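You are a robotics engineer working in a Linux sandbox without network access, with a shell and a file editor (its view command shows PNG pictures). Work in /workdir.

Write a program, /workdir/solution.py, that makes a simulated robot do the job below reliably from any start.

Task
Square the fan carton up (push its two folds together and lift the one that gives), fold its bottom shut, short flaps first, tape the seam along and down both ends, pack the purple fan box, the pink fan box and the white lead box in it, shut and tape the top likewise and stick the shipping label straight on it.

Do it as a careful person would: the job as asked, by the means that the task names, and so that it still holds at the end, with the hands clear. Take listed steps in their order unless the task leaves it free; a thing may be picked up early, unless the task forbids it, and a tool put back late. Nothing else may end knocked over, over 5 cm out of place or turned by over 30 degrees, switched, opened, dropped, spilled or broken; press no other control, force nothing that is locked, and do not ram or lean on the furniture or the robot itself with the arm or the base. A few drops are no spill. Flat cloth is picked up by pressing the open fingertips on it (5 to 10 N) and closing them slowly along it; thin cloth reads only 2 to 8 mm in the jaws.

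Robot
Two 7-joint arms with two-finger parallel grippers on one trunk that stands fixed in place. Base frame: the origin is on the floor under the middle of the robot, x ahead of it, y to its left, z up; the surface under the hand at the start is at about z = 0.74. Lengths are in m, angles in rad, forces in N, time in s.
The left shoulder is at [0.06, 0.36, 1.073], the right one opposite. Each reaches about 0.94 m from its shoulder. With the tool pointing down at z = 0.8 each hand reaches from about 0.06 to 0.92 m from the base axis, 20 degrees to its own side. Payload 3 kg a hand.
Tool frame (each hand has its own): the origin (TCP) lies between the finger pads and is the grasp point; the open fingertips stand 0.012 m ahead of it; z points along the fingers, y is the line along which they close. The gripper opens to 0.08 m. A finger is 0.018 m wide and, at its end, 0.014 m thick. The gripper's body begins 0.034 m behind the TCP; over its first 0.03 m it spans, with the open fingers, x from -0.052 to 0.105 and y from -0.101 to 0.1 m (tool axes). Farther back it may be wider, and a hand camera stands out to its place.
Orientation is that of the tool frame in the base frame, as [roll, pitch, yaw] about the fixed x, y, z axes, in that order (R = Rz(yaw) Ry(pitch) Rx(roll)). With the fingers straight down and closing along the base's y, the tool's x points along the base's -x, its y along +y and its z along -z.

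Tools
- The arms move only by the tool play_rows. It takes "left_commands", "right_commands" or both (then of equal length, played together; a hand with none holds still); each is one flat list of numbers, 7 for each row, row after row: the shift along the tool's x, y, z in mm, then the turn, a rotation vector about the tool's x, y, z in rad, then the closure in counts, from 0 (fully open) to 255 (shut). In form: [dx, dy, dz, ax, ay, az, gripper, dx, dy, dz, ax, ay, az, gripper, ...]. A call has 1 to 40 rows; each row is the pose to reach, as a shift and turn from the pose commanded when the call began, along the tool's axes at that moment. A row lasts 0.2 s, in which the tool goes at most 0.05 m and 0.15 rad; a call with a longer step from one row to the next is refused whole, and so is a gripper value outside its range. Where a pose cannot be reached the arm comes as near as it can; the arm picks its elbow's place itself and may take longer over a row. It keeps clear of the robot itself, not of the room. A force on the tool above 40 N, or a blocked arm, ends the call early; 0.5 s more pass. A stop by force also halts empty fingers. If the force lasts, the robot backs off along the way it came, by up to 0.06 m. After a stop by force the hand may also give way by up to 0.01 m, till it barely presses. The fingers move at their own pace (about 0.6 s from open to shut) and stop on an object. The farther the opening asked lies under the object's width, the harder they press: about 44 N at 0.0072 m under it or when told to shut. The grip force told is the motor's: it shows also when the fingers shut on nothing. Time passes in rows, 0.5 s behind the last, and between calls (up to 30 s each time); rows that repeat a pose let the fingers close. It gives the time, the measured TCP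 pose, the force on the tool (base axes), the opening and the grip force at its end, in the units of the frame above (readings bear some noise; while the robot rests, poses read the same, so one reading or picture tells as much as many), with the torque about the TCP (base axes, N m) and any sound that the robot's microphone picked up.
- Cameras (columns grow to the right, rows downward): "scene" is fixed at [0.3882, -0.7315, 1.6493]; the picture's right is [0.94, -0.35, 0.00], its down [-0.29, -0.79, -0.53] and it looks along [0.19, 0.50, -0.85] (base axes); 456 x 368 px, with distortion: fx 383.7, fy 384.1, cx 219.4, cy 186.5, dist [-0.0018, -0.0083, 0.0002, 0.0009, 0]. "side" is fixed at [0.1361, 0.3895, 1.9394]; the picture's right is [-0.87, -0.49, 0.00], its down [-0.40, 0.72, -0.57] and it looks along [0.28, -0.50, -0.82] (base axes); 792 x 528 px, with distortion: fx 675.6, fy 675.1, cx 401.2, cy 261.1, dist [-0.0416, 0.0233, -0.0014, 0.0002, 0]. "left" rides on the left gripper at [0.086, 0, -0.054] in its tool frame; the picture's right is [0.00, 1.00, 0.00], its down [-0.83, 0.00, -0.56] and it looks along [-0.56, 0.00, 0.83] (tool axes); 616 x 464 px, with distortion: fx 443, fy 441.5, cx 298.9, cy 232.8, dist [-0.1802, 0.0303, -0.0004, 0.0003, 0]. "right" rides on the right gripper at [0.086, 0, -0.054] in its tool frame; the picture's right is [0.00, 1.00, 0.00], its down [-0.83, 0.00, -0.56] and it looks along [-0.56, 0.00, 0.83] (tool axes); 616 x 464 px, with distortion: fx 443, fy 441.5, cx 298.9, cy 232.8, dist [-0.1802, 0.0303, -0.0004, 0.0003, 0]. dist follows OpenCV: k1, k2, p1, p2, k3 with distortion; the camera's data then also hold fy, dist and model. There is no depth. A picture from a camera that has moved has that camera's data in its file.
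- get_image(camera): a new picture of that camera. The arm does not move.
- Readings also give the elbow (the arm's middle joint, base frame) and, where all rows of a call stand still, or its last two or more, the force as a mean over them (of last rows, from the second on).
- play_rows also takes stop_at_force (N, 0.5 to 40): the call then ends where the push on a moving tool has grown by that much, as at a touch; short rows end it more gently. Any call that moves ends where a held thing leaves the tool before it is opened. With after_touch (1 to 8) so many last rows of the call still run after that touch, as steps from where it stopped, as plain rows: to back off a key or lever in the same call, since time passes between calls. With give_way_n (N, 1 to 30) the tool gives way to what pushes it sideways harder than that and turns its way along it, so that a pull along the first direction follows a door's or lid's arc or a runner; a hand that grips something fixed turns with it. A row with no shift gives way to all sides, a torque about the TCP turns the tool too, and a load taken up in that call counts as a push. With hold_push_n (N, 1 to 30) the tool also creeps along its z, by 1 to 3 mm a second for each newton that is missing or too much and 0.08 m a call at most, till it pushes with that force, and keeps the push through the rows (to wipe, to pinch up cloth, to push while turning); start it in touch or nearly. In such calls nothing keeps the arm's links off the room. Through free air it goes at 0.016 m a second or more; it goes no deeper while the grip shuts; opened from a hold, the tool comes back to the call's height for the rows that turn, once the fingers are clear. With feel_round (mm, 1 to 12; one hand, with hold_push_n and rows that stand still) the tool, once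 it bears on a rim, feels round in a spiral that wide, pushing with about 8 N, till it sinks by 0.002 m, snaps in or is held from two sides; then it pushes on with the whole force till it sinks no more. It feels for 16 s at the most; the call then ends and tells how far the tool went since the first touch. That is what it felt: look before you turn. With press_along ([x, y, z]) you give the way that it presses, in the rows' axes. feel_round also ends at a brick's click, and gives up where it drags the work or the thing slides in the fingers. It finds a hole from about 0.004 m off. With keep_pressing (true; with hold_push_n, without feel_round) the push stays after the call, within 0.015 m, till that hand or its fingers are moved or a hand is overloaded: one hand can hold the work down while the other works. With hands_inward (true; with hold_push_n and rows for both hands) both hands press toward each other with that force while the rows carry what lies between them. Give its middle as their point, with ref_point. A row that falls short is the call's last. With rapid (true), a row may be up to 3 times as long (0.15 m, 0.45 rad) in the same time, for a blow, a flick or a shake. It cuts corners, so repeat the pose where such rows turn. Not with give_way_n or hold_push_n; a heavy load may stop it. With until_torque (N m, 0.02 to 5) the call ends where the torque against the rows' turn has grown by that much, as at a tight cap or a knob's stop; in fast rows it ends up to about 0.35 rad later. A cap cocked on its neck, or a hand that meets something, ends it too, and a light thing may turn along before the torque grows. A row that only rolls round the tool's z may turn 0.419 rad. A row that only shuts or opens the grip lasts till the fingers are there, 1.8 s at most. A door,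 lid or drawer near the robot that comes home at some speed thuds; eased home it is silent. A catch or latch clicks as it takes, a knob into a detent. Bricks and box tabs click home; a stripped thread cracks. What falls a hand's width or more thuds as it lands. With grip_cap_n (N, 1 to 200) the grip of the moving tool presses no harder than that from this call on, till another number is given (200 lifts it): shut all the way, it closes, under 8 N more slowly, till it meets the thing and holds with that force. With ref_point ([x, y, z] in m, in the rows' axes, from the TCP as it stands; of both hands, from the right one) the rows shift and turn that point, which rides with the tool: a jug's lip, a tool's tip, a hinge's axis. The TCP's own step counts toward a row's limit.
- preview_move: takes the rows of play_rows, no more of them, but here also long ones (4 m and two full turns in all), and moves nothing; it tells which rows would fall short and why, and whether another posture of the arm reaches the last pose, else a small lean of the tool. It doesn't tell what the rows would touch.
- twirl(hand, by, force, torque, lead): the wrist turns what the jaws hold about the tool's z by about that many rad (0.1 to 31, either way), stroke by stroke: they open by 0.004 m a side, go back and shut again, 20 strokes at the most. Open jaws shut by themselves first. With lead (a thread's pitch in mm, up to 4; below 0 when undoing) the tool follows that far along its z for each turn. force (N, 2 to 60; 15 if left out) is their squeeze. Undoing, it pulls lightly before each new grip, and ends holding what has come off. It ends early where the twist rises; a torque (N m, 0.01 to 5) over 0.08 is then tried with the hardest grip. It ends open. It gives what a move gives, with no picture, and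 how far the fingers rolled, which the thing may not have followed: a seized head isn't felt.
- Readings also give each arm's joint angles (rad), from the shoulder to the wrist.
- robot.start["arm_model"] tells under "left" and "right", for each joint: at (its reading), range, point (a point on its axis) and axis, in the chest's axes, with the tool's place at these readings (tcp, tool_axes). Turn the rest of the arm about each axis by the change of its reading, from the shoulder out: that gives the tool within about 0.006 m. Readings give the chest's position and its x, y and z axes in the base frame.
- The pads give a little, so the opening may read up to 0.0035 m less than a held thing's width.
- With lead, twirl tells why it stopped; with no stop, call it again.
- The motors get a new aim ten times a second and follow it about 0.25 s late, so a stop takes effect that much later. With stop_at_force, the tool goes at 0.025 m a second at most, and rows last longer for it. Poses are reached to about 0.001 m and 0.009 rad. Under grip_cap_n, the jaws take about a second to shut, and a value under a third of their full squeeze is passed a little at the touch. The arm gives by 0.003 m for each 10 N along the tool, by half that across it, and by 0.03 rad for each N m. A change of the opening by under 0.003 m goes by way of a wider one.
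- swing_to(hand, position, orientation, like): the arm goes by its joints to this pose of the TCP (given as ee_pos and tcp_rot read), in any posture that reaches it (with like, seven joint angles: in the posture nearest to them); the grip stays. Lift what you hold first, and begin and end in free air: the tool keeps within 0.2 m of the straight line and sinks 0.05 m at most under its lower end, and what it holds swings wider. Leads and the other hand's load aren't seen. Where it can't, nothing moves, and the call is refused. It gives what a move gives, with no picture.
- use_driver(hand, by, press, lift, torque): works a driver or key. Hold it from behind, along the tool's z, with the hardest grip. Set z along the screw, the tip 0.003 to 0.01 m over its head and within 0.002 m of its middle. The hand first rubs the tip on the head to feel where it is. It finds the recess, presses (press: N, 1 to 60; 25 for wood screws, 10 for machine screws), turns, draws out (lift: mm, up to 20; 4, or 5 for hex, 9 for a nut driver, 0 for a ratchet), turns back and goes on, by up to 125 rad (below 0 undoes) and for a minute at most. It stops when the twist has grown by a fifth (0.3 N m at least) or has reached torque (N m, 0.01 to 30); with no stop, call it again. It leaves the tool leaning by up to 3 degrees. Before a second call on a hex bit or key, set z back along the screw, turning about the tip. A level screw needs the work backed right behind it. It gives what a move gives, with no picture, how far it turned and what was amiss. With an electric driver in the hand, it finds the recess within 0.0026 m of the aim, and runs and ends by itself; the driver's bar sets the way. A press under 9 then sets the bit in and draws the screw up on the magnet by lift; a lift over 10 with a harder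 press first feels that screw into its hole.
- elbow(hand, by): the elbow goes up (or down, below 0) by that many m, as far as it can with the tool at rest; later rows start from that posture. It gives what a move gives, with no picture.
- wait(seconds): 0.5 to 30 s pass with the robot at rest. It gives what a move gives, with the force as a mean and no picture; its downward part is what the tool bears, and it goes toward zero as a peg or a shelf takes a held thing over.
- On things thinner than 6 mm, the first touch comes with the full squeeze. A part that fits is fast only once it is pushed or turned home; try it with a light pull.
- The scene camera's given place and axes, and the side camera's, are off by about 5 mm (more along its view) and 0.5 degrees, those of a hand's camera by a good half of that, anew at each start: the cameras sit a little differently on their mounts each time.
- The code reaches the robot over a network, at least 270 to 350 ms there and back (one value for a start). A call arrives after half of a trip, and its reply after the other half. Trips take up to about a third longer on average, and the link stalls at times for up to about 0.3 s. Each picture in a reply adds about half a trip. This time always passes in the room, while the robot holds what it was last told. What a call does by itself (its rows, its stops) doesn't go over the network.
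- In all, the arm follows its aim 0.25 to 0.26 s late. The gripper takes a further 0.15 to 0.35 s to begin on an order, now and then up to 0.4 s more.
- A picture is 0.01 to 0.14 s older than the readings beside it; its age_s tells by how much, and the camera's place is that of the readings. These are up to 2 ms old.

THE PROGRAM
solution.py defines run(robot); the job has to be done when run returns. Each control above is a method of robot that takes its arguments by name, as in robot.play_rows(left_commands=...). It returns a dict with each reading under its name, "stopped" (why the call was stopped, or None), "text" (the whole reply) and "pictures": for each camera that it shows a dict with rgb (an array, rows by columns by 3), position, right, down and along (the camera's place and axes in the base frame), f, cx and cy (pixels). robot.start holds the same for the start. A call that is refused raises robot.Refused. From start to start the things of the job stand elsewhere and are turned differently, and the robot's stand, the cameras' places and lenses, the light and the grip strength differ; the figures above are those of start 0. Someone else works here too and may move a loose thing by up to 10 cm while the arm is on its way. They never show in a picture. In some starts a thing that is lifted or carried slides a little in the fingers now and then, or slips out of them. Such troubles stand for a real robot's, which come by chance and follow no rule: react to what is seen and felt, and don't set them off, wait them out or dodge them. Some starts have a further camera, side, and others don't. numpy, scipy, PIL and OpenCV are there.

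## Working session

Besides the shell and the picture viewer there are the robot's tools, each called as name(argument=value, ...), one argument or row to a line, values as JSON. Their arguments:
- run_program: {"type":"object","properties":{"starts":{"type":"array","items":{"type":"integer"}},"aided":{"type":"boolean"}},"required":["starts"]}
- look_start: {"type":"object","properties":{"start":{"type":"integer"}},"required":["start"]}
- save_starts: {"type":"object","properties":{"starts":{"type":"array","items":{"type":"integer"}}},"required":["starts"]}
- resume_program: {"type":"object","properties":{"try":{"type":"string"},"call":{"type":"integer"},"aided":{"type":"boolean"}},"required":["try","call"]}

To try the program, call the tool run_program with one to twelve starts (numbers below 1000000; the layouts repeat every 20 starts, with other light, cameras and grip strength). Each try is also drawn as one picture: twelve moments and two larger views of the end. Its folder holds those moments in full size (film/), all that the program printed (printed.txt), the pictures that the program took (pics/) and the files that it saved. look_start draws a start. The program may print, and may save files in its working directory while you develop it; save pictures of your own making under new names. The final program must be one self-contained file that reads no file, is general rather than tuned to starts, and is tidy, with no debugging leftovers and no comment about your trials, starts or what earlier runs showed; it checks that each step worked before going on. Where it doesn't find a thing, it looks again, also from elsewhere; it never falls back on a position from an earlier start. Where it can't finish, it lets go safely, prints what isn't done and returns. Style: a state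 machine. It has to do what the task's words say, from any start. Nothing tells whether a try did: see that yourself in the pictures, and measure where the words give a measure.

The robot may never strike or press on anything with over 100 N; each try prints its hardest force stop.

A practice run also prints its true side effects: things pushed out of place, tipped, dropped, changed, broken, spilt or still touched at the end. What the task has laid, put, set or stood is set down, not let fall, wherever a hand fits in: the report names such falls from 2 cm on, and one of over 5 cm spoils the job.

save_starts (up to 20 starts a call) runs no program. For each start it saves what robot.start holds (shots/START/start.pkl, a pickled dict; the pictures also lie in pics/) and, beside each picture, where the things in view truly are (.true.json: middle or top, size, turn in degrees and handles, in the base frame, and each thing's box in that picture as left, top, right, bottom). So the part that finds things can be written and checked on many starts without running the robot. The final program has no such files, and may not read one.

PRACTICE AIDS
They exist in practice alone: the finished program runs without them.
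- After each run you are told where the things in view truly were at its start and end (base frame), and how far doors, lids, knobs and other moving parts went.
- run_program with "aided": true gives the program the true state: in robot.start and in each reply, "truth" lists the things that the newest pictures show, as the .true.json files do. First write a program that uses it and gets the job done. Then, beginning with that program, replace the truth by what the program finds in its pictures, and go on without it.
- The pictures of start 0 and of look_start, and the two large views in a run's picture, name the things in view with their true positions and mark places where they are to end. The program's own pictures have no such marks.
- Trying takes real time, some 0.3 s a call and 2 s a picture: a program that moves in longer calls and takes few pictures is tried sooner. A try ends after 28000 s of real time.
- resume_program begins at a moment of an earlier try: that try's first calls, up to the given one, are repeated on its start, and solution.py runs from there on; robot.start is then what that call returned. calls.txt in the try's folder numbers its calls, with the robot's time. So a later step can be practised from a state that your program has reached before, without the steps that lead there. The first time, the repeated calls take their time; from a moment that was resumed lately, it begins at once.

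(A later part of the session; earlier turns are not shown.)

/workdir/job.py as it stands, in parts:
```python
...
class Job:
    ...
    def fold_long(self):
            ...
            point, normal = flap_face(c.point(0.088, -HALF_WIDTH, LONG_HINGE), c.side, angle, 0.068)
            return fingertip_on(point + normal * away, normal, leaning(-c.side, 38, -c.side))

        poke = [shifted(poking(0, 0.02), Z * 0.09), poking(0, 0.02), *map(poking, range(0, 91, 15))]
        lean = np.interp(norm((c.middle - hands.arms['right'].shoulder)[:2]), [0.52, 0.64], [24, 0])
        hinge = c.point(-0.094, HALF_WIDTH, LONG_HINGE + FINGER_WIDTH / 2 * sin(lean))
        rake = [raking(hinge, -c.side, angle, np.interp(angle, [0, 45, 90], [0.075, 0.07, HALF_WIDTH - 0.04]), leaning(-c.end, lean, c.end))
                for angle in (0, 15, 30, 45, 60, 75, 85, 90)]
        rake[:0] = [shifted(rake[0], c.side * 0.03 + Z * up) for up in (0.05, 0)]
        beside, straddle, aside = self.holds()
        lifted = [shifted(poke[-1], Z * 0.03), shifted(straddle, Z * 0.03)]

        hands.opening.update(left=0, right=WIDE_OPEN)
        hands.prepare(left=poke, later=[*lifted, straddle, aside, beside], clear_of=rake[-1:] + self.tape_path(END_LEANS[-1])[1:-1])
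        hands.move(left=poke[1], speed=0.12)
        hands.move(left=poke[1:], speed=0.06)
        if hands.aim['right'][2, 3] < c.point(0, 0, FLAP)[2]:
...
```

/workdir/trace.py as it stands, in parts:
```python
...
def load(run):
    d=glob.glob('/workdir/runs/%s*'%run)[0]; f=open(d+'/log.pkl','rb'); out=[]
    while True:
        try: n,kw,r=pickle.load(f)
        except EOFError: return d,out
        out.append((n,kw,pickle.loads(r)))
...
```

```bash
cd /workdir && grep -l "left the tool" runs/*/printed.txt | while read f; do echo $f; grep "left the tool" $f | cut -c1-110; done; cat > /tmp/g.py <<'E'
import sys,glob,numpy as np
sys.path.insert(0,'/workdir')
from trace import load
for run in sorted(glob.glob('/workdir/runs/049_*')):
    d,L=load(run.split('/')[-1])
    g=[r['right_grasp_force'] for n,kw,r in L if isinstance(r,dict) and 0.019<r.get('right_finger_gap',0)<0.025 and r['right_grasp_force']>5]
    gp=[r['right_finger_gap'] for n,kw,r in L if isinstance(r,dict) and 0.019<r.get('right_finger_gap',0)<0.025 and r['right_grasp_force']>5]
    print(run[-8:],'%.1f %.1f %.1f'%(min(g),np.median(g),max(g)),'%.4f %.4f'%(min(gp),max(gp)))
E
python3 /tmp/g.py
```

```text
runs/049_start27/printed.txt
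#102   start_tape failed: a move was cut short: stopped in row 11 (right hand): the held thing left the tool; 
#175   return_gun failed: a move was cut short: stopped in row 8 (right hand): the held thing left the tool; t
runs/049_start38/printed.txt
#167   return_gun failed: a move was cut short: stopped in row 12 (right hand): the held thing left the tool; 
_start20 32.5 33.1 33.9 0.0220 0.0227
_start27 40.4 41.1 41.6 0.0216 0.0224
_start28 42.5 43.0 43.5 0.0217 0.0222
_start32 27.4 28.1 28.8 0.0218 0.0232
_start33 35.3 35.9 36.9 0.0218 0.0227
_start34 32.3 33.0 34.0 0.0218 0.0231
_start38 41.5 42.0 42.9 0.0216 0.0224
_start39 28.2 28.9 29.7 0.0216 0.0231
_start45 27.4 27.9 28.8 0.0217 0.0235
_start61 40.1 40.8 41.6 0.0217 0.0224
_start64 22.4 23.0 23.9 0.0218 0.0234
_start77 27.3 28.0 28.7 0.0219 0.0229
```

View /workdir/runs/049_start27/film.png

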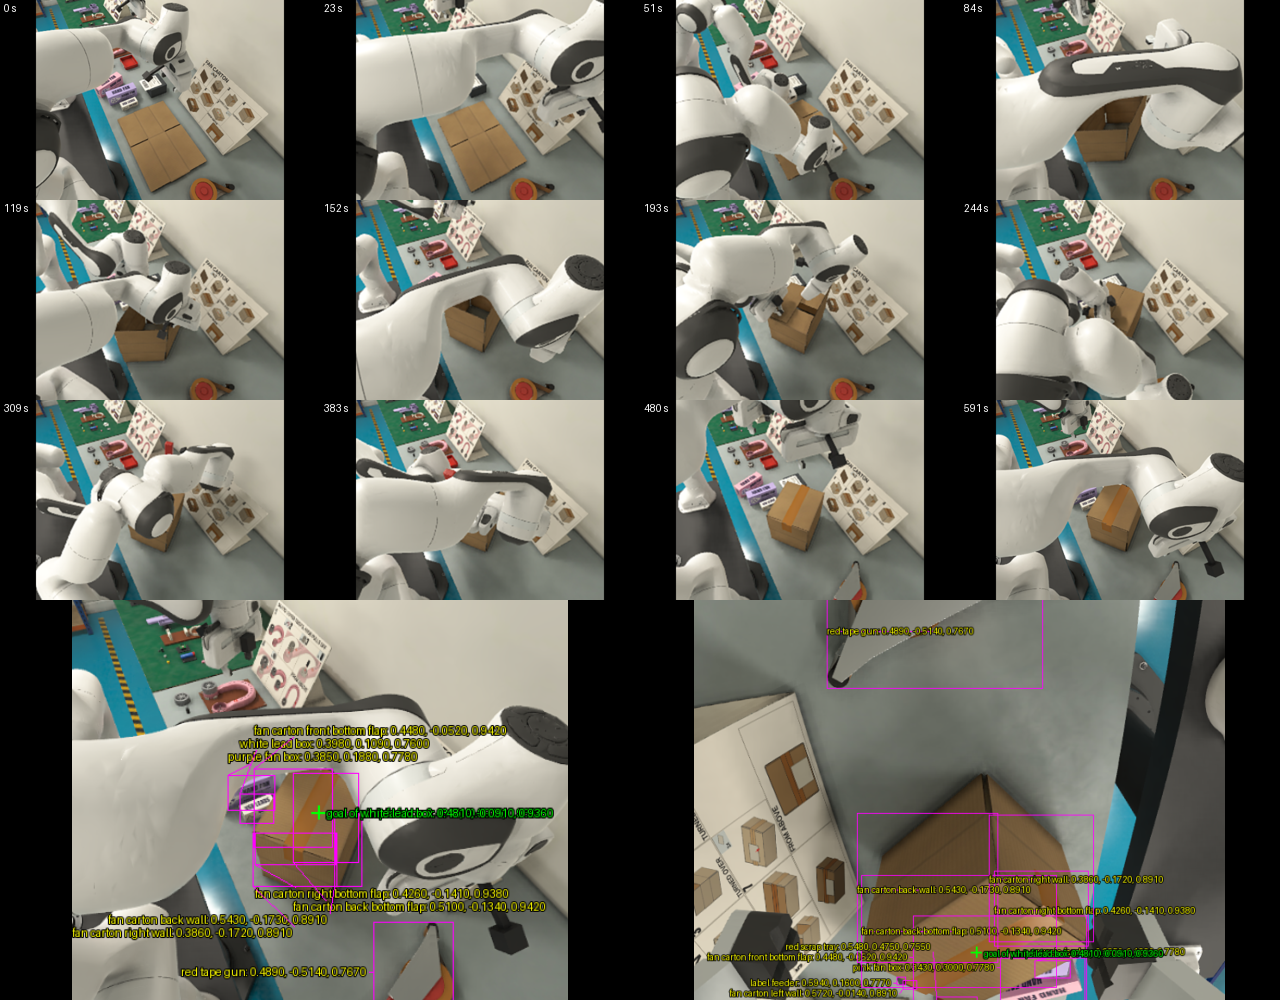

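```bash
cd /workdir && ls -d runs/*_start27 runs/*_start38; cat runs/048_start27/printed.txt runs/048_start38/printed.txt runs/047_start27/printed.txt runs/047_start38/printed.txt 2>/dev/null | cut -c1-150; ls runs/049_start27/pics | head -40; python3 trace.py 049_start27 108 128 x p; python3 - <<'E'
import sys
sys.path.insert(0,'/workdir')
from trace import load
for run in ('049_start27','049_start38'):
    d,L=load(run); last=None
    for i,(n,kw,r) in enumerate(L):
        if isinstance(r,dict):
            for t in r.get('truth',[]):
                if 'gun' in t['name']:
                    s=(t['centre'],t.get('yaw'),t.get('tilt'))
                    if s!=last: print(run,i,s); last=s
E
```

```text
runs/049_start27
runs/049_start38
000_left.json
000_left.png
000_right.json
000_right.png
000_scene.json
000_scene.png
000_side.json
000_side.png
006_left.json
006_left.png
008_right.json
008_right.png
014_left.json
014_left.png
016_right.json
016_right.png
022_left.json
022_left.png
023_right.json
023_right.png
026_left.json
026_left.png
027_right.json
027_right.png
052_left.json
052_left.png
053_right.json
053_right.png
073_left.json
073_left.png
074_right.json
074_right.png
118_right.json
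118_right.png
122_right.json
122_right.png
125_right.json
125_right.png
128_right.json
128_right.png
108 swing prepare(clear_of, **paths)| L F0,1,6 g80 428,-132,960 R F-0,0,-0 g56 481,-460,1173 | bbf=89 fbf=89 lbf=90 lw=88 rbf=90 c415,-15,891/-140/90 
109 prepare(clear_of, **paths)| L F-0,-0,5 g80 428,-132,960 R F-0,1,-1 g56 399,-539,1029 
110 pic right
111 prepare(clear_of, **paths)| L F1,-1,5 g80 428,-132,960 R F0,-0,-0 g56 478,-458,1173 
112 swing prepare(clear_of, **paths)| L F-1,0,5 g80 428,-132,960 R F0,0,0 g56 480,-460,1173 
113 prepare(clear_of, **paths)| L F0,-1,4 g80 428,-132,960 R F-0,0,1 g56 382,-454,1027 
114 pic right
115 move(**{hand: path[1] for hand, pa| L F0,-1,6 g80 428,-132,960 R F0,0,0 g56 411,-457,839 
116 pic right
117 move(right=grip, speed=0.06)| L F0,-0,4 g80 428,-132,960 R F-1,-1,-0 g56 411,-455,769 
118 grip(right=0)| L F-0,0,5 g80 428,-132,960 R F-1,1,4 g22 410,-456,769 
119 pic right
120 shift(right=Z * 0.08, speed=0.06)| L F0,-1,4 g80 428,-132,960 R F1,0,-6 g22 412,-455,848 
121 move(right=path[0], speed=0.1, spi| L F-0,-1,4 g80 428,-132,960 R F0,-1,-4 g22 428,-260,1380 
122 prepare(right=path)| L F-1,-1,5 g80 428,-132,960 R F0,-0,-4 g22 428,-260,1379 
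123 swing prepare(right=path)| L F-0,0,4 g80 428,-132,960 R F-0,-0,-4 g22 427,-260,1379 
124 prepare(right=path)| L F-1,-0,5 g80 428,-132,960 R F0,-0,-4 g22 427,-260,1380 
125 move(right=path[1], dwell=2)| L F-1,-1,5 g80 429,-132,960 R F-0,-0,-4 g22 578,-10,1160 
126 pic right
127 bear(13, 0.012, left=-Z)| L F-0,0,7 g80 428,-132,959 R F1,-0,-5 g22 578,-10,1160 | bbf=90 fbf=90 lbf=90 lw=88 rbf=90 c415,-15,891/-140/90 
128 bear(13, 0.012, left=-Z)| L F-1,0,14 g80 429,-132,958 R F-0,1,-4 g22 578,-10,1160 | bbf=90 fbf=90 lbf=90 lw=88 rbf=90 c415,-16,891/-140/90 
049_start27 1 ([0.457, -0.511, 0.769], 10.0, 0)
049_start27 99 ([0.457, -0.512, 0.769], 10.0, 0)
049_start27 101 ([0.458, -0.512, 0.849], 10.0, 0)
049_start27 115 ([0.445, -0.439, 0.769], -2.0, 0)
049_start27 120 ([0.446, -0.438, 0.847], -2.0, 0)
049_start27 121 ([0.452, -0.252, 1.351], 14.0, 90)
049_start27 122 ([0.452, -0.253, 1.351], 14.0, 90)
049_start27 125 ([0.598, 0.006, 1.132], 39.0, 90)
049_start27 126 ([0.598, 0.006, 1.131], 39.0, 90)
049_start27 129 ([0.614, 0.019, 1.04], 37.0, 90)
049_start27 130 ([0.612, 0.018, 1.04], 37.0, 90)
049_start27 131 ([0.61, 0.017, 1.04], 37.0, 90)
049_start27 132 ([0.609, 0.015, 1.041], 37.0, 90)
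049_start27 133 ([0.606, 0.013, 1.041], 37.0, 90)
049_start27 134 ([0.606, 0.012, 1.041], 37.0, 90)
049_start27 135 ([0.605, 0.011, 1.041], 38.0, 90)
049_start27 136 ([0.606, 0.012, 1.042], 36.0, 90)
049_start27 137 ([0.6, 0.007, 1.06], 37.0, 90)
049_start27 138 ([0.588, -0.001, 1.082], 38.0, 90)
049_start27 139 ([0.582, -0.008, 1.106], 38.0, 90)
049_start27 140 ([0.574, -0.015, 1.108], 38.0, 90)
049_start27 141 ([0.574, -0.015, 1.106], 38.0, 90)
049_start27 142 ([0.574, -0.014, 1.105], 38.0, 90)
049_start27 143 ([0.538, -0.044, 1.105], 39.0, 90)
049_start27 144 ([0.507, -0.068, 1.105], 39.0, 90)
049_start27 147 ([0.439, -0.125, 1.106], 39.0, 90)
049_start27 148 ([0.37, -0.183, 1.103], 39.0, 90)
049_start27 149 ([0.289, -0.249, 1.057], 39.0, 90)
049_start27 150 ([0.288, -0.25, 1.048], 39.0, 90)
049_start27 151 ([0.289, -0.25, 1.047], 39.0, 90)
049_start27 152 ([0.289, -0.249, 1.047], 39.0, 90)
049_start27 153 ([0.29, -0.248, 1.047], 39.0, 90)
049_start27 154 ([0.291, -0.248, 1.046], 39.0, 90)
049_start27 155 ([0.292, -0.247, 1.047], 39.0, 90)
049_start27 156 ([0.293, -0.247, 1.046], 39.0, 90)
049_start27 157 ([0.293, -0.246, 1.047], 39.0, 90)
049_start27 158 ([0.294, -0.245, 1.047], 39.0, 90)
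049_start27 159 ([0.295, -0.244, 1.047], 39.0, 90)
049_start27 161 ([0.296, -0.244, 1.046], 39.0, 90)
049_start27 162 ([0.297, -0.244, 1.046], 39.0, 90)
049_start27 163 ([0.297, -0.244, 1.047], 39.0, 90)
049_start27 164 ([0.296, -0.244, 1.029], 38.0, 90)
049_start27 165 ([0.295, -0.243, 1.009], 39.0, 90)
049_start27 166 ([0.341, -0.207, 1.039], 38.0, 90)
049_start27 167 ([0.366, -0.187, 1.153], 36.0, 90)
049_start27 168 ([0.365, -0.186, 1.153], 36.0, 89)
049_start27 169 ([0.365, -0.187, 1.153], 36.0, 89)
049_start27 170 ([0.365, -0.186, 1.153], 36.0, 89)
049_start27 172 ([0.453, -0.255, 1.35], 13.0, 90)
049_start27 173 ([0.453, -0.254, 1.35], 13.0, 90)
049_start27 174 ([0.512, -0.437, 1.173], 10.0, 0)
049_start27 175 ([0.489, -0.514, 0.767], 16.0, 176)
049_start38 109 ([0.706, -0.631, 0.769], 11.0, 0)
049_start38 112 ([0.705, -0.631, 0.769], 11.0, 0)
049_start38 114 ([0.705, -0.631, 0.849], 11.0, 0)
049_start38 115 ([0.452, -0.268, 1.348], 15.0, 90)
049_start38 116 ([0.451, -0.269, 1.348], 15.0, 90)
049_start38 117 ([0.451, -0.269, 1.349], 15.0, 90)
049_start38 119 ([0.672, -0.089, 1.133], 30.0, 90)
049_start38 121 ([0.689, -0.08, 1.039], 30.0, 90)
049_start38 122 ([0.688, -0.082, 1.039], 30.0, 90)
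049_start38 123 ([0.686, -0.083, 1.039], 30.0, 90)
049_start38 124 ([0.684, -0.083, 1.04], 30.0, 90)
049_start38 125 ([0.685, -0.083, 1.04], 29.0, 90)
049_start38 126 ([0.678, -0.086, 1.057], 28.0, 90)
049_start38 127 ([0.667, -0.093, 1.082], 28.0, 90)
049_start38 128 ([0.658, -0.098, 1.104], 28.0, 90)
049_start38 129 ([0.648, -0.104, 1.106], 28.0, 90)
049_start38 130 ([0.649, -0.104, 1.105], 29.0, 90)
049_start38 131 ([0.608, -0.126, 1.105], 29.0, 90)
049_start38 132 ([0.575, -0.145, 1.105], 29.0, 90)
049_start38 134 ([0.575, -0.145, 1.105], 28.0, 90)
049_start38 135 ([0.575, -0.146, 1.105], 28.0, 90)
049_start38 136 ([0.497, -0.189, 1.105], 30.0, 90)
049_start38 137 ([0.419, -0.235, 1.104], 29.0, 90)
049_start38 138 ([0.418, -0.235, 1.104], 29.0, 90)
049_start38 139 ([0.318, -0.292, 1.044], 29.0, 90)
049_start38 140 ([0.319, -0.291, 1.035], 29.0, 90)
049_start38 142 ([0.32, -0.29, 1.035], 29.0, 90)
049_start38 143 ([0.321, -0.29, 1.035], 29.0, 90)
049_start38 144 ([0.322, -0.289, 1.035], 29.0, 90)
049_start38 145 ([0.323, -0.289, 1.035], 29.0, 90)
049_start38 146 ([0.324, -0.289, 1.034], 29.0, 90)
049_start38 147 ([0.325, -0.288, 1.035], 29.0, 90)
049_start38 149 ([0.326, -0.287, 1.034], 29.0, 90)
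049_start38 150 ([0.327, -0.287, 1.035], 29.0, 90)
049_start38 153 ([0.327, -0.287, 1.034], 29.0, 90)
049_start38 155 ([0.327, -0.286, 1.035], 29.0, 90)
049_start38 156 ([0.326, -0.288, 1.016], 29.0, 90)
049_start38 157 ([0.325, -0.287, 0.997], 29.0, 90)
049_start38 158 ([0.388, -0.252, 1.036], 28.0, 90)
049_start38 159 ([0.415, -0.238, 1.152], 26.0, 90)
049_start38 160 ([0.415, -0.238, 1.151], 27.0, 90)
049_start38 161 ([0.415, -0.239, 1.151], 27.0, 90)
049_start38 164 ([0.453, -0.269, 1.348], 14.0, 90)
049_start38 165 ([0.452, -0.269, 1.348], 14.0, 90)
049_start38 166 ([0.514, -0.452, 1.173], 10.0, 0)
049_start38 167 ([0.632, -0.721, 0.767], -3.0, 176)
```

```bash
cd /workdir && python3 trace.py 049_start45 64 78 x m | cut -c1-260; echo; python3 trace.py 049_start64 68 77 x m| cut -c1-260; echo;  python3 trace.py 049_start39 132 142 x m| cut -c1-260; echo; python3 trace.py 049_start20 68 80 x m| cut -c1-220
```

```text
64 grip(right=WIDE_OPEN)| L F-2,-2,8 g0 534,-91,961 M-0.04,0.09,0.00 R F-0,1,-0 g80 416,-268,1022 M0.02,0.01,-0.01 | lbf=81 lw=90 c413,-103,893/-141/90 
65 move(right=rake, speed=0.07)| R F-1,-1,7 g80 488,-206,944 M-0.05,0.08,0.01 | lbf=96 lw=90 rbf=98 c414,-101,891/-141/90 
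66 move(left=drawn_back, right=leant,| L F-0,-0,0 g0 534,-26,1098 M0.03,-0.01,-0.04 R F1,0,9 g80 491,-209,949 M-0.52,-0.38,0.00 | bbf=-20 lbf=94 lw=90 rbf=95 c412,-100,891/-141/90 
67 prepare(left=poke, later=[*lifted,| L F1,0,-0 g0 420,120,1238 M-0.03,0.00,-0.03 R F-1,-1,9 g80 490,-209,949 M-0.47,-0.29,0.22 | bbf=-21 lbf=94 lw=90 rbf=95 c412,-99,891/-141/90 
68 swing prepare(left=poke, later=[*lifted,| L F-0,-1,1 g0 540,201,1167 M0.01,0.02,-0.01 R F-0,0,8 g80 490,-209,949 M-0.47,-0.27,0.17 | bbf=-21 lbf=95 lw=90 rbf=95 c412,-99,891/-141/90 
69 prepare(left=poke, later=[*lifted,| L F0,1,0 g0 326,-133,1109 M0.04,0.01,0.01 R F2,0,7 g80 490,-209,949 M-0.44,-0.27,0.11 | bbf=-21 lbf=95 lw=90 rbf=95 c412,-100,891/-141/90 
70 move(left=poke[1], speed=0.12)| L F0,0,-0 g0 326,-134,1020 M0.01,0.00,-0.02 R F0,-0,8 g80 490,-209,949 M-0.38,-0.36,0.03 | bbf=-21 lbf=95 lw=90 rbf=95 c412,-99,891/-141/90 
71 move(left=poke[1:], speed=0.06)| L F2,1,5 g0 386,-209,963 M0.03,-0.06,-0.03 R F0,1,6 g80 490,-208,948 M-0.20,-0.05,0.06 | bbf=-13 btf=8 fbf=85 lbf=95 lw=90 rbf=95 c421,-111,891/-141/90 
72 move(right=[drawn_out, shifted(dra| L F-2,1,6 g0 385,-210,962 M0.01,0.04,0.02 R F-1,-1,-0 g80 507,-234,1080 M0.02,0.02,-0.01 | bbf=-9 btf=8 fbf=86 lbf=90 lw=92 rbf=90 c423,-113,891/-142/90 
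73 prepare(right=rake, clear_of=[*lif| L F-1,2,5 g0 385,-210,962 M0.01,0.01,0.00 R F-0,0,0 g80 408,-395,1205 M-0.04,0.05,0.01 
74 swing prepare(right=rake, clear_of=[*lif| L F-1,1,4 g0 385,-210,962 M0.00,0.01,-0.02 R F-0,0,-0 g80 416,-535,1191 M0.01,0.00,0.01 
75 prepare(right=rake, clear_of=[*lif| L F-1,0,4 g0 385,-210,962 M0.02,0.02,-0.01 R F1,1,-0 g80 613,-191,1080 M0.01,-0.03,0.02 
76 move(right=rake[1], speed=0.15)| L F0,-3,4 g0 386,-211,964 M-0.02,-0.03,0.01 R F-1,0,-1 g80 618,-198,1049 M0.04,0.04,0.01 | bbf=-7 fbf=84 ftf=7 lbf=90 lw=88 rbf=89 c414,-109,891/-138/90 !!stopped in row 2 (right hand): the force on the tool passed its limit
77 grip(**{hand: min(gap(hand) + 0.01| L F-1,-2,4 g16 385,-212,967 M0.00,-0.02,-0.02 R F0,1,-0 g80 617,-197,1051 M0.05,-0.01,0.00 | bbf=-7 fbf=82 ftf=4 lbf=90 lw=88 rbf=89 c420,-106,891/-138/90 
78 retreat(*free)| L F0,-1,0 g16 374,-194,995 M-0.03,-0.04,0.01 R F0,-0,-0 g80 628,-188,1088 M-0.02,0.00,-0.02 | bbf=-7 fbf=48 lbf=89 lw=88 rbf=86 c421,-107,891/-138/90 

68 swing prepare(left=poke, later=[*lifted,| L F-1,1,0 g0 531,195,1167 M0.01,-0.01,0.00 R F1,1,9 g80 498,-143,951 M-0.49,-0.43,0.04 | bbf=-16 lbf=94 lw=89 rbf=92 c420,-44,891/-145/90 
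69 prepare(left=poke, later=[*lifted,| L F0,-0,1 g0 329,-70,1109 M0.02,0.01,-0.02 R F2,0,9 g80 498,-143,951 M-0.47,-0.36,0.04 
70 move(left=poke[1], speed=0.12)| L F0,0,0 g0 332,-70,1020 M-0.01,-0.01,0.04 R F0,0,9 g80 498,-143,951 M-0.50,-0.43,0.03 
71 move(left=poke[1:], speed=0.06)| L F2,3,9 g0 386,-149,963 M0.05,0.02,0.07 R F1,0,5 g80 497,-143,950 M-0.30,-0.33,-0.06 | bbf=-10 btf=6 fbf=86 lbf=95 lw=89 rbf=93 c426,-54,891/-145/90 
72 move(right=[drawn_out, shifted(dra| L F0,1,4 g0 386,-149,960 M0.01,-0.03,-0.01 R F-0,0,0 g80 514,-168,1082 M0.06,-0.01,0.01 | bbf=-5 btf=6 fbf=88 lbf=90 lw=90 rbf=90 c428,-55,891/-146/90 
73 prepare(right=rake, clear_of=[*lif| L F-1,1,4 g0 386,-149,961 M0.01,-0.01,0.01 R F-0,1,0 g80 414,-370,1202 M-0.01,-0.01,0.01 | bbf=-5 btf=6 fbf=88 lbf=90 lw=90 rbf=90 c428,-56,891/-146/90 
74 swing prepare(right=rake, clear_of=[*lif| L F-0,1,3 g0 386,-149,960 M-0.01,-0.01,0.02 R F0,0,-1 g80 413,-510,1190 M0.02,0.01,0.00 | bbf=-5 btf=6 fbf=88 lbf=90 lw=90 rbf=90 c428,-55,891/-146/90 
75 prepare(right=rake, clear_of=[*lif| L F0,1,4 g0 386,-149,960 M0.06,0.00,0.03 R F-1,-0,0 g80 608,-144,1079 M-0.02,0.01,-0.04 
76 move(right=rake[1], speed=0.15)| L F-1,-2,3 g0 387,-150,962 M-0.03,0.01,-0.01 R F1,-1,-1 g80 612,-150,1051 M0.03,0.09,-0.04 | bbf=-4 fbf=87 ftf=4 lbf=90 lw=88 rbf=90 c418,-47,891/-143/90 !!stopped in row 2 (right hand): the force on the tool passed its limi
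77 grip(**{hand: min(gap(hand) + 0.01| L F-1,-1,4 g16 386,-150,962 M0.00,-0.01,-0.04 R F-1,-0,0 g80 611,-149,1052 M-0.02,-0.03,-0.01 | bbf=-4 fbf=87 ftf=3 lbf=90 lw=88 rbf=90 c419,-47,891/-143/90 

132 swing prepare(left=poke, later=[*lifted,| L F-0,1,0 g0 545,205,1168 M-0.01,0.02,-0.03 R F-0,-1,8 g79 446,-189,948 M-0.55,-0.41,0.12 | bbf=-19 lbf=95 lw=90 rbf=95 c363,-87,891/-137/90 
133 prepare(left=poke, later=[*lifted,| L F0,1,1 g0 278,-121,1109 M0.01,-0.03,-0.02 R F1,1,8 g79 446,-189,948 M-0.50,-0.30,0.09 | bbf=-20 lbf=95 lw=90 rbf=95 c363,-87,891/-137/90 
134 move(left=poke[1], speed=0.12)| L F-0,-0,0 g0 277,-123,1020 M-0.01,-0.04,0.04 R F-1,0,8 g79 446,-189,948 M-0.47,-0.28,0.09 
135 move(left=poke[1:], speed=0.06)| L F-2,-0,5 g0 342,-196,960 M-0.03,-0.01,0.00 R F0,1,8 g79 445,-189,948 M-0.39,-0.19,0.02 | bbf=-14 btf=7 fbf=88 lbf=96 lw=90 rbf=95 c369,-98,891/-137/90 
136 move(right=[drawn_out, shifted(dra| L F-1,1,5 g0 342,-196,960 M0.00,0.01,-0.01 R F0,0,-0 g79 465,-212,1081 M0.03,-0.03,0.01 | bbf=-8 btf=7 fbf=88 lbf=90 lw=90 rbf=90 c370,-99,891/-137/90 
137 prepare(right=rake, clear_of=[*lif| L F-1,3,5 g0 342,-196,960 M0.02,0.03,0.03 R F-1,0,-0 g79 402,-386,1206 M-0.01,-0.03,0.00 
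138 swing prepare(right=rake, clear_of=[*lif| L F-1,1,4 g0 342,-197,960 M0.03,0.00,0.01 R F1,0,-1 g79 420,-524,1190 M0.01,-0.02,0.02 
139 prepare(right=rake, clear_of=[*lif| L F-1,2,4 g0 342,-197,960 M0.01,0.04,0.01 R F-0,-0,1 g79 559,-168,1082 M0.04,-0.01,0.02 
140 move(right=rake[1], speed=0.15)| L F-2,1,4 g0 341,-197,960 M0.00,0.07,0.05 R F4,-4,16 g80 564,-167,1041 M-0.48,-0.53,-0.05 | bbf=-30 btf=-12 fbf=88 ftf=10 lbf=90 lw=88 rbf=90 c346,-91,890/-132/90 
141 move(right=rake[1:], speed=0.07)| L F0,1,2 g0 343,-195,961 M0.02,-0.01,0.03 R F2,-2,10 g80 546,-143,1050 M-0.25,-0.30,-0.05 | bbf=-12 btf=-8 fbf=88 ftf=4 lbf=90 lw=90 rbf=90 c347,-82,891/-134/90 !!stopped in row 6 (right hand): the force on the tool passed
142 grip(**{hand: min(gap(hand) + 0.01| L F-1,-0,4 g16 343,-195,961 M0.04,-0.08,-0.04 R F1,-2,11 g80 546,-143,1050 M-0.28,-0.35,-0.03 

68 swing prepare(left=poke, later=[*lifted,| L F0,1,-1 g0 490,177,1167 M0.04,0.03,-0.02 R F2,0,9 g80 553,-272,951 M-0.64,-0.06,0.06 | bbf=-14 lbf=95 lw=88 rbf=92 c514,-157,891/-165/90 
69 prepare(left=poke, later=[*lifted,| L F0,1,0 g0 420,-143,1112 M0.03,0.00,-0.01 R F2,-0,9 g80 553,-272,951 M-0.66,-0.20,0.04 
70 move(left=poke[1], speed=0.12)| L F-1,-0,0 g0 419,-144,1022 M0.00,0.00,0.02 R F1,0,10 g80 553,-272,951 M-0.68,-0.20,0.08 
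71 move(left=poke[1:], speed=0.06)| L F1,1,11 g0 446,-236,965 M-0.05,0.00,-0.03 R F0,2,7 g80 553,-271,950 M-0.56,-0.21,-0.03 | bbf=-8 btf=5 fbf=83 lbf=95 lw=88 rbf=93 c517,-166,891/-165/90 
72 move(right=[drawn_out, shifted(dra| L F-0,1,6 g0 444,-236,962 M0.02,0.07,-0.01 R F-0,0,-1 g80 558,-301,1083 M-0.02,-0.02,-0.01 | btf=5 fbf=86 lbf=90 lw=89 rbf=90 c517,-168,891/-166/90 
73 prepare(right=rake, clear_of=[*lif| L F-1,1,6 g0 444,-236,962 M-0.06,0.03,-0.01 R F0,1,-1 g80 448,-448,1204 M-0.02,0.05,0.03 | btf=4 fbf=87 lbf=90 lw=89 rbf=90 c517,-168,891/-166/90 
74 swing prepare(right=rake, clear_of=[*lif| L F-1,2,5 g0 445,-236,961 M0.03,0.02,0.01 R F-0,0,-1 g80 399,-578,1191 M-0.02,0.01,-0.02 
75 prepare(right=rake, clear_of=[*lif| L F-1,2,6 g0 445,-236,961 M0.01,-0.02,0.00 R F-0,1,0 g80 654,-317,1080 M0.02,-0.01,0.03 
76 move(right=rake[1], speed=0.15)| L F-1,2,5 g0 445,-236,961 M0.02,-0.02,0.02 R F0,0,-1 g80 655,-316,1032 M-0.02,-0.02,0.02 | btf=4 fbf=87 lbf=90 lw=89 rbf=90 c517,-167,891/-166/90 
77 move(right=rake[1:], speed=0.07)| L F2,-2,3 g0 445,-237,961 M-0.03,-0.01,0.01 R F-2,1,8 g80 632,-221,962 M-0.34,-0.12,-0.04 | bbf=82 btf=4 fbf=88 ftf=5 lbf=90 lw=88 rbf=90 c497,-144,891/-155/90 
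78 shift(right=-Z * 0.002, speed=0.02| L F1,-2,3 g0 445,-236,960 M-0.04,-0.01,-0.02 R F0,2,9 g80 632,-221,961 M-0.24,-0.13,0.03 | bbf=84 btf=4 fbf=88 ftf=5 lbf=90 lw=88 rbf=90 c498,-144,891/-155/90 
79 move(left=lifted)| L F-0,0,-0 g0 479,-271,989 M-0.02,0.00,-0.02 R F1,0,10 g80 633,-223,961 M-0.22,-0.07,0.06 | bbf=85 fbf=88 ftf=5 lbf=90 lw=88 rbf=90 c498,-146,891/-155/90 
80 grip(left=WIDE_OPEN)| L F0,-0,0 g79 479,-271,989 M-0.03,-0.01,-0.02 R F1,0,10 g80 633,-223,961 M-0.16,-0.09,0.01 
```

```bash
cd /workdir && sed -i 's/rake\[:0\] = \[shifted(rake\[0\], c.side \* 0.03 + Z \* up)/rake[:0] = [shifted(rake[0], c.side * 0.052 + Z * up)/' job.py && grep -n "rake\[:0\]" job.py; python3 trace.py 049_start39 14 46 x | cut -c1-200; echo; python3 trace.py 049_start39 72 100 x | cut -c1-200; cat runs/049_start39/printed.txt | cut -c1-100
```

```text
376:        rake[:0] = [shifted(rake[0], c.side * 0.052 + Z * up) for up in (0.05, 0)]
14 swing prepare(clear_of, **paths)| R F-0,-1,0 g56 480,-460,1142 |  c360,-174,742/-97/0 
15 prepare(clear_of, **paths)| R F0,-0,0 g56 365,-640,1028 
17 move(**{hand: path[1] for hand, pa| R F1,-0,1 g56 392,-618,838 
19 move(right=grip, speed=0.06)| R F-0,0,-0 g56 392,-620,769 
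20 grip(right=0)| R F-0,0,0 g22 392,-620,768 
22 shift(right=Z * 0.08, speed=0.06)| R F0,-0,-4 g22 391,-618,848 
23 move(right=[above, shifted(grip, Z| R F-0,0,-4 g22 389,-654,791 
24 touch(5, right=-Z * 0.03)| R F-1,2,-1 g22 389,-656,768 TOUCH
25 grip(right=0.052)| R F0,-1,-1 g52 390,-655,768 
26 shift(right=Z * 0.08)| R F-0,-0,-1 g52 390,-655,849 
27 prepare(clear_of, **paths)| L F0,-0,0 g40 456,322,1123 R F0,0,0 g40 478,-459,1138 
28 swing prepare(clear_of, **paths)| R F0,0,1 g40 475,-503,1147 
29 swing prepare(clear_of, **paths)| L F1,-0,0 g40 466,357,1130 
30 prepare(clear_of, **paths)| L F0,-1,0 g40 375,-42,1015 R F1,0,1 g40 323,-505,1018 
33 move(**{hand: path[1] for hand, pa| L F0,1,-0 g40 377,-39,859 R F-1,0,0 g40 325,-503,857 
36 move(**together(standing_up(place,| L F0,-0,0 g40 377,-39,758 R F-0,-0,1 g40 324,-505,758 
37 move(**together(standing_up(place,| L F1,27,7 g40 377,-46,757 R F-3,-28,1 g40 325,-496,759 |  c360,-170,742/-97/0 
38 push += bear(32, 0.008, **inward)| L F3,32,11 g40 377,-46,757 R F-3,-35,1 g40 325,-496,759 
39 move(**together(standing_up(place,| L F0,11,-2 g40 377,-44,761 R F-2,-10,4 g40 329,-473,848 | lw=30 c361,-171,744/-97/1 
40 move(**together(standing_up(place,| L F-0,1,-0 g40 366,-142,941 R F0,1,0 g40 343,-341,941 |  c360,-164,742/-96/0 
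41 hold += bear(7, 0.006, **inward)| L F0,-0,0 g40 367,-145,941 R F1,1,1 g40 343,-338,942 
42 hold += bear(7, 0.006, **inward)| L F1,0,-1 g40 366,-149,941 R F-0,0,-1 g40 344,-335,941 
43 hold += bear(7, 0.006, **inward)| L F0,0,2 g40 366,-149,940 R F1,1,-0 g40 344,-335,942 
44 grip(**{hand: min(gap(hand) + 0.01| L F-1,-1,-0 g56 366,-149,940 R F0,-0,1 g56 344,-335,942 
45 retreat(*free)| L F0,-0,-2 g56 368,-126,971 R F-1,1,0 g56 341,-356,973 
46 retreat(*free)| L F-1,-0,-1 g56 368,-125,1072 R F0,0,1 g56 342,-353,1070 

72 move(right=shifted(close_in('flat'| R F0,-0,0 g80 350,-261,775 |  c360,-164,742/-96/0 
73 require(touch(3, right=-Z * 0.02),| R F0,-0,0 g80 351,-261,767 TOUCH
74 bear(5, 0.008, right=-Z)| R F-2,3,8 g80 351,-262,767 
75 shift(right=right * slide, speed=0| R F-0,4,8 g80 351,-269,767 |  c360,-169,742/-96/0 
76 shift(right=Z * 0.05)| R F1,1,-0 g80 348,-271,813 
77 prepare(clear_of, **paths)| L F0,0,1 g40 455,323,1125 R F1,1,-0 g40 478,-464,1142 
78 swing prepare(clear_of, **paths)| R F0,-0,0 g40 475,-503,1148 
79 swing prepare(clear_of, **paths)| L F0,1,-0 g40 466,357,1131 
80 prepare(clear_of, **paths)| L F0,-1,0 g40 372,-37,1017 R F-0,-0,0 g40 324,-504,1019 
83 move(**{hand: path[1] for hand, pa| L F-0,-1,0 g40 375,-33,858 R F-1,1,0 g40 328,-501,858 
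86 move(**together(standing_up(place,| L F-1,1,1 g40 377,-34,758 R F0,0,0 g40 326,-500,759 
87 move(**together(standing_up(place,| L F1,28,10 g40 377,-42,757 R F-4,-37,4 g40 327,-492,760 |  c361,-167,742/-97/0 
88 move(**together(standing_up(place,| L F1,15,-1 g40 377,-39,762 R F-2,-14,6 g40 331,-468,848 | lw=30 c361,-166,744/-96/1 
89 move(**together(standing_up(place,| L F-0,6,-1 g40 368,-133,941 R F0,-5,-1 g40 345,-337,942 | lw=135 c357,-215,840/-97/56 
90 hold += bear(7, 0.006, **inward)| L F-1,8,1 g40 368,-134,941 R F0,-8,1 g40 345,-337,942 
91 move(**together(standing_up(place,| L F-0,11,-1 g40 368,-135,1001 R F-0,-11,-1 g40 346,-336,1000 | lw=135 c357,-215,908/-96/56 
92 move(**together(standing_up(place,| L F0,11,0 g40 382,-133,1009 R F-1,-11,-1 g40 371,-336,1009 | lw=135 c286,-209,1011/-149/90 
93 move(**together(standing_up(place,| L F0,10,-2 g40 380,-133,898 R F-1,-10,1 g40 372,-336,898 | lw=135 c285,-211,900/-148/90 
94 touch(2, left=-Z * 0.016, right=-Z| L F-1,2,0 g40 381,-132,890 R F-1,-2,-0 g40 372,-335,889 | lw=135 c286,-210,892/-148/90 TOUCH
95 shift(left=-across * 0.035 + Z * 0| L F0,2,-0 g40 382,-98,900 R F0,-1,-0 g40 370,-370,899 | lw=123 c289,-182,896/-145/92 
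96 shift(left=-across * 0.04 + Z * 0.| L F1,-1,-1 g40 381,-59,931 R F-1,-0,0 g40 370,-411,929 | lw=116 c292,-160,891/-142/90 
97 shift(left=-across * 0.03 + Z * 0.| L F0,-1,-1 g40 384,-31,1030 R F1,-0,-1 g40 370,-439,1030 
98 prepare(**{hand: [p] for hand, p i| L F1,-0,-1 g40 452,97,1333 R F-0,-1,0 g40 492,-258,1353 
99 swing prepare(**{hand: [p] for hand, p i| R F-0,0,0 g40 480,-457,1144 
100 swing prepare(**{hand: [p] for hand, p i| L F0,1,-0 g40 462,297,1123 
#43   stand_up failed: nothing to press on for: left and right
#141   fold_long failed: a move was cut short: stopped in row 6 (right hand): the force on the tool 
#191    pivot -1.1
#260    taped True
#266   turn_over failed: the carton is not clamped
#282   turn_over failed: the carton is not clamped
#298   turn_over failed: the carton is not clamped
#314   turn_over failed: the carton is not clamped
#328 Not done: pack the purple box; pack the pink box; pack the white box; shut and tape the top; st
```

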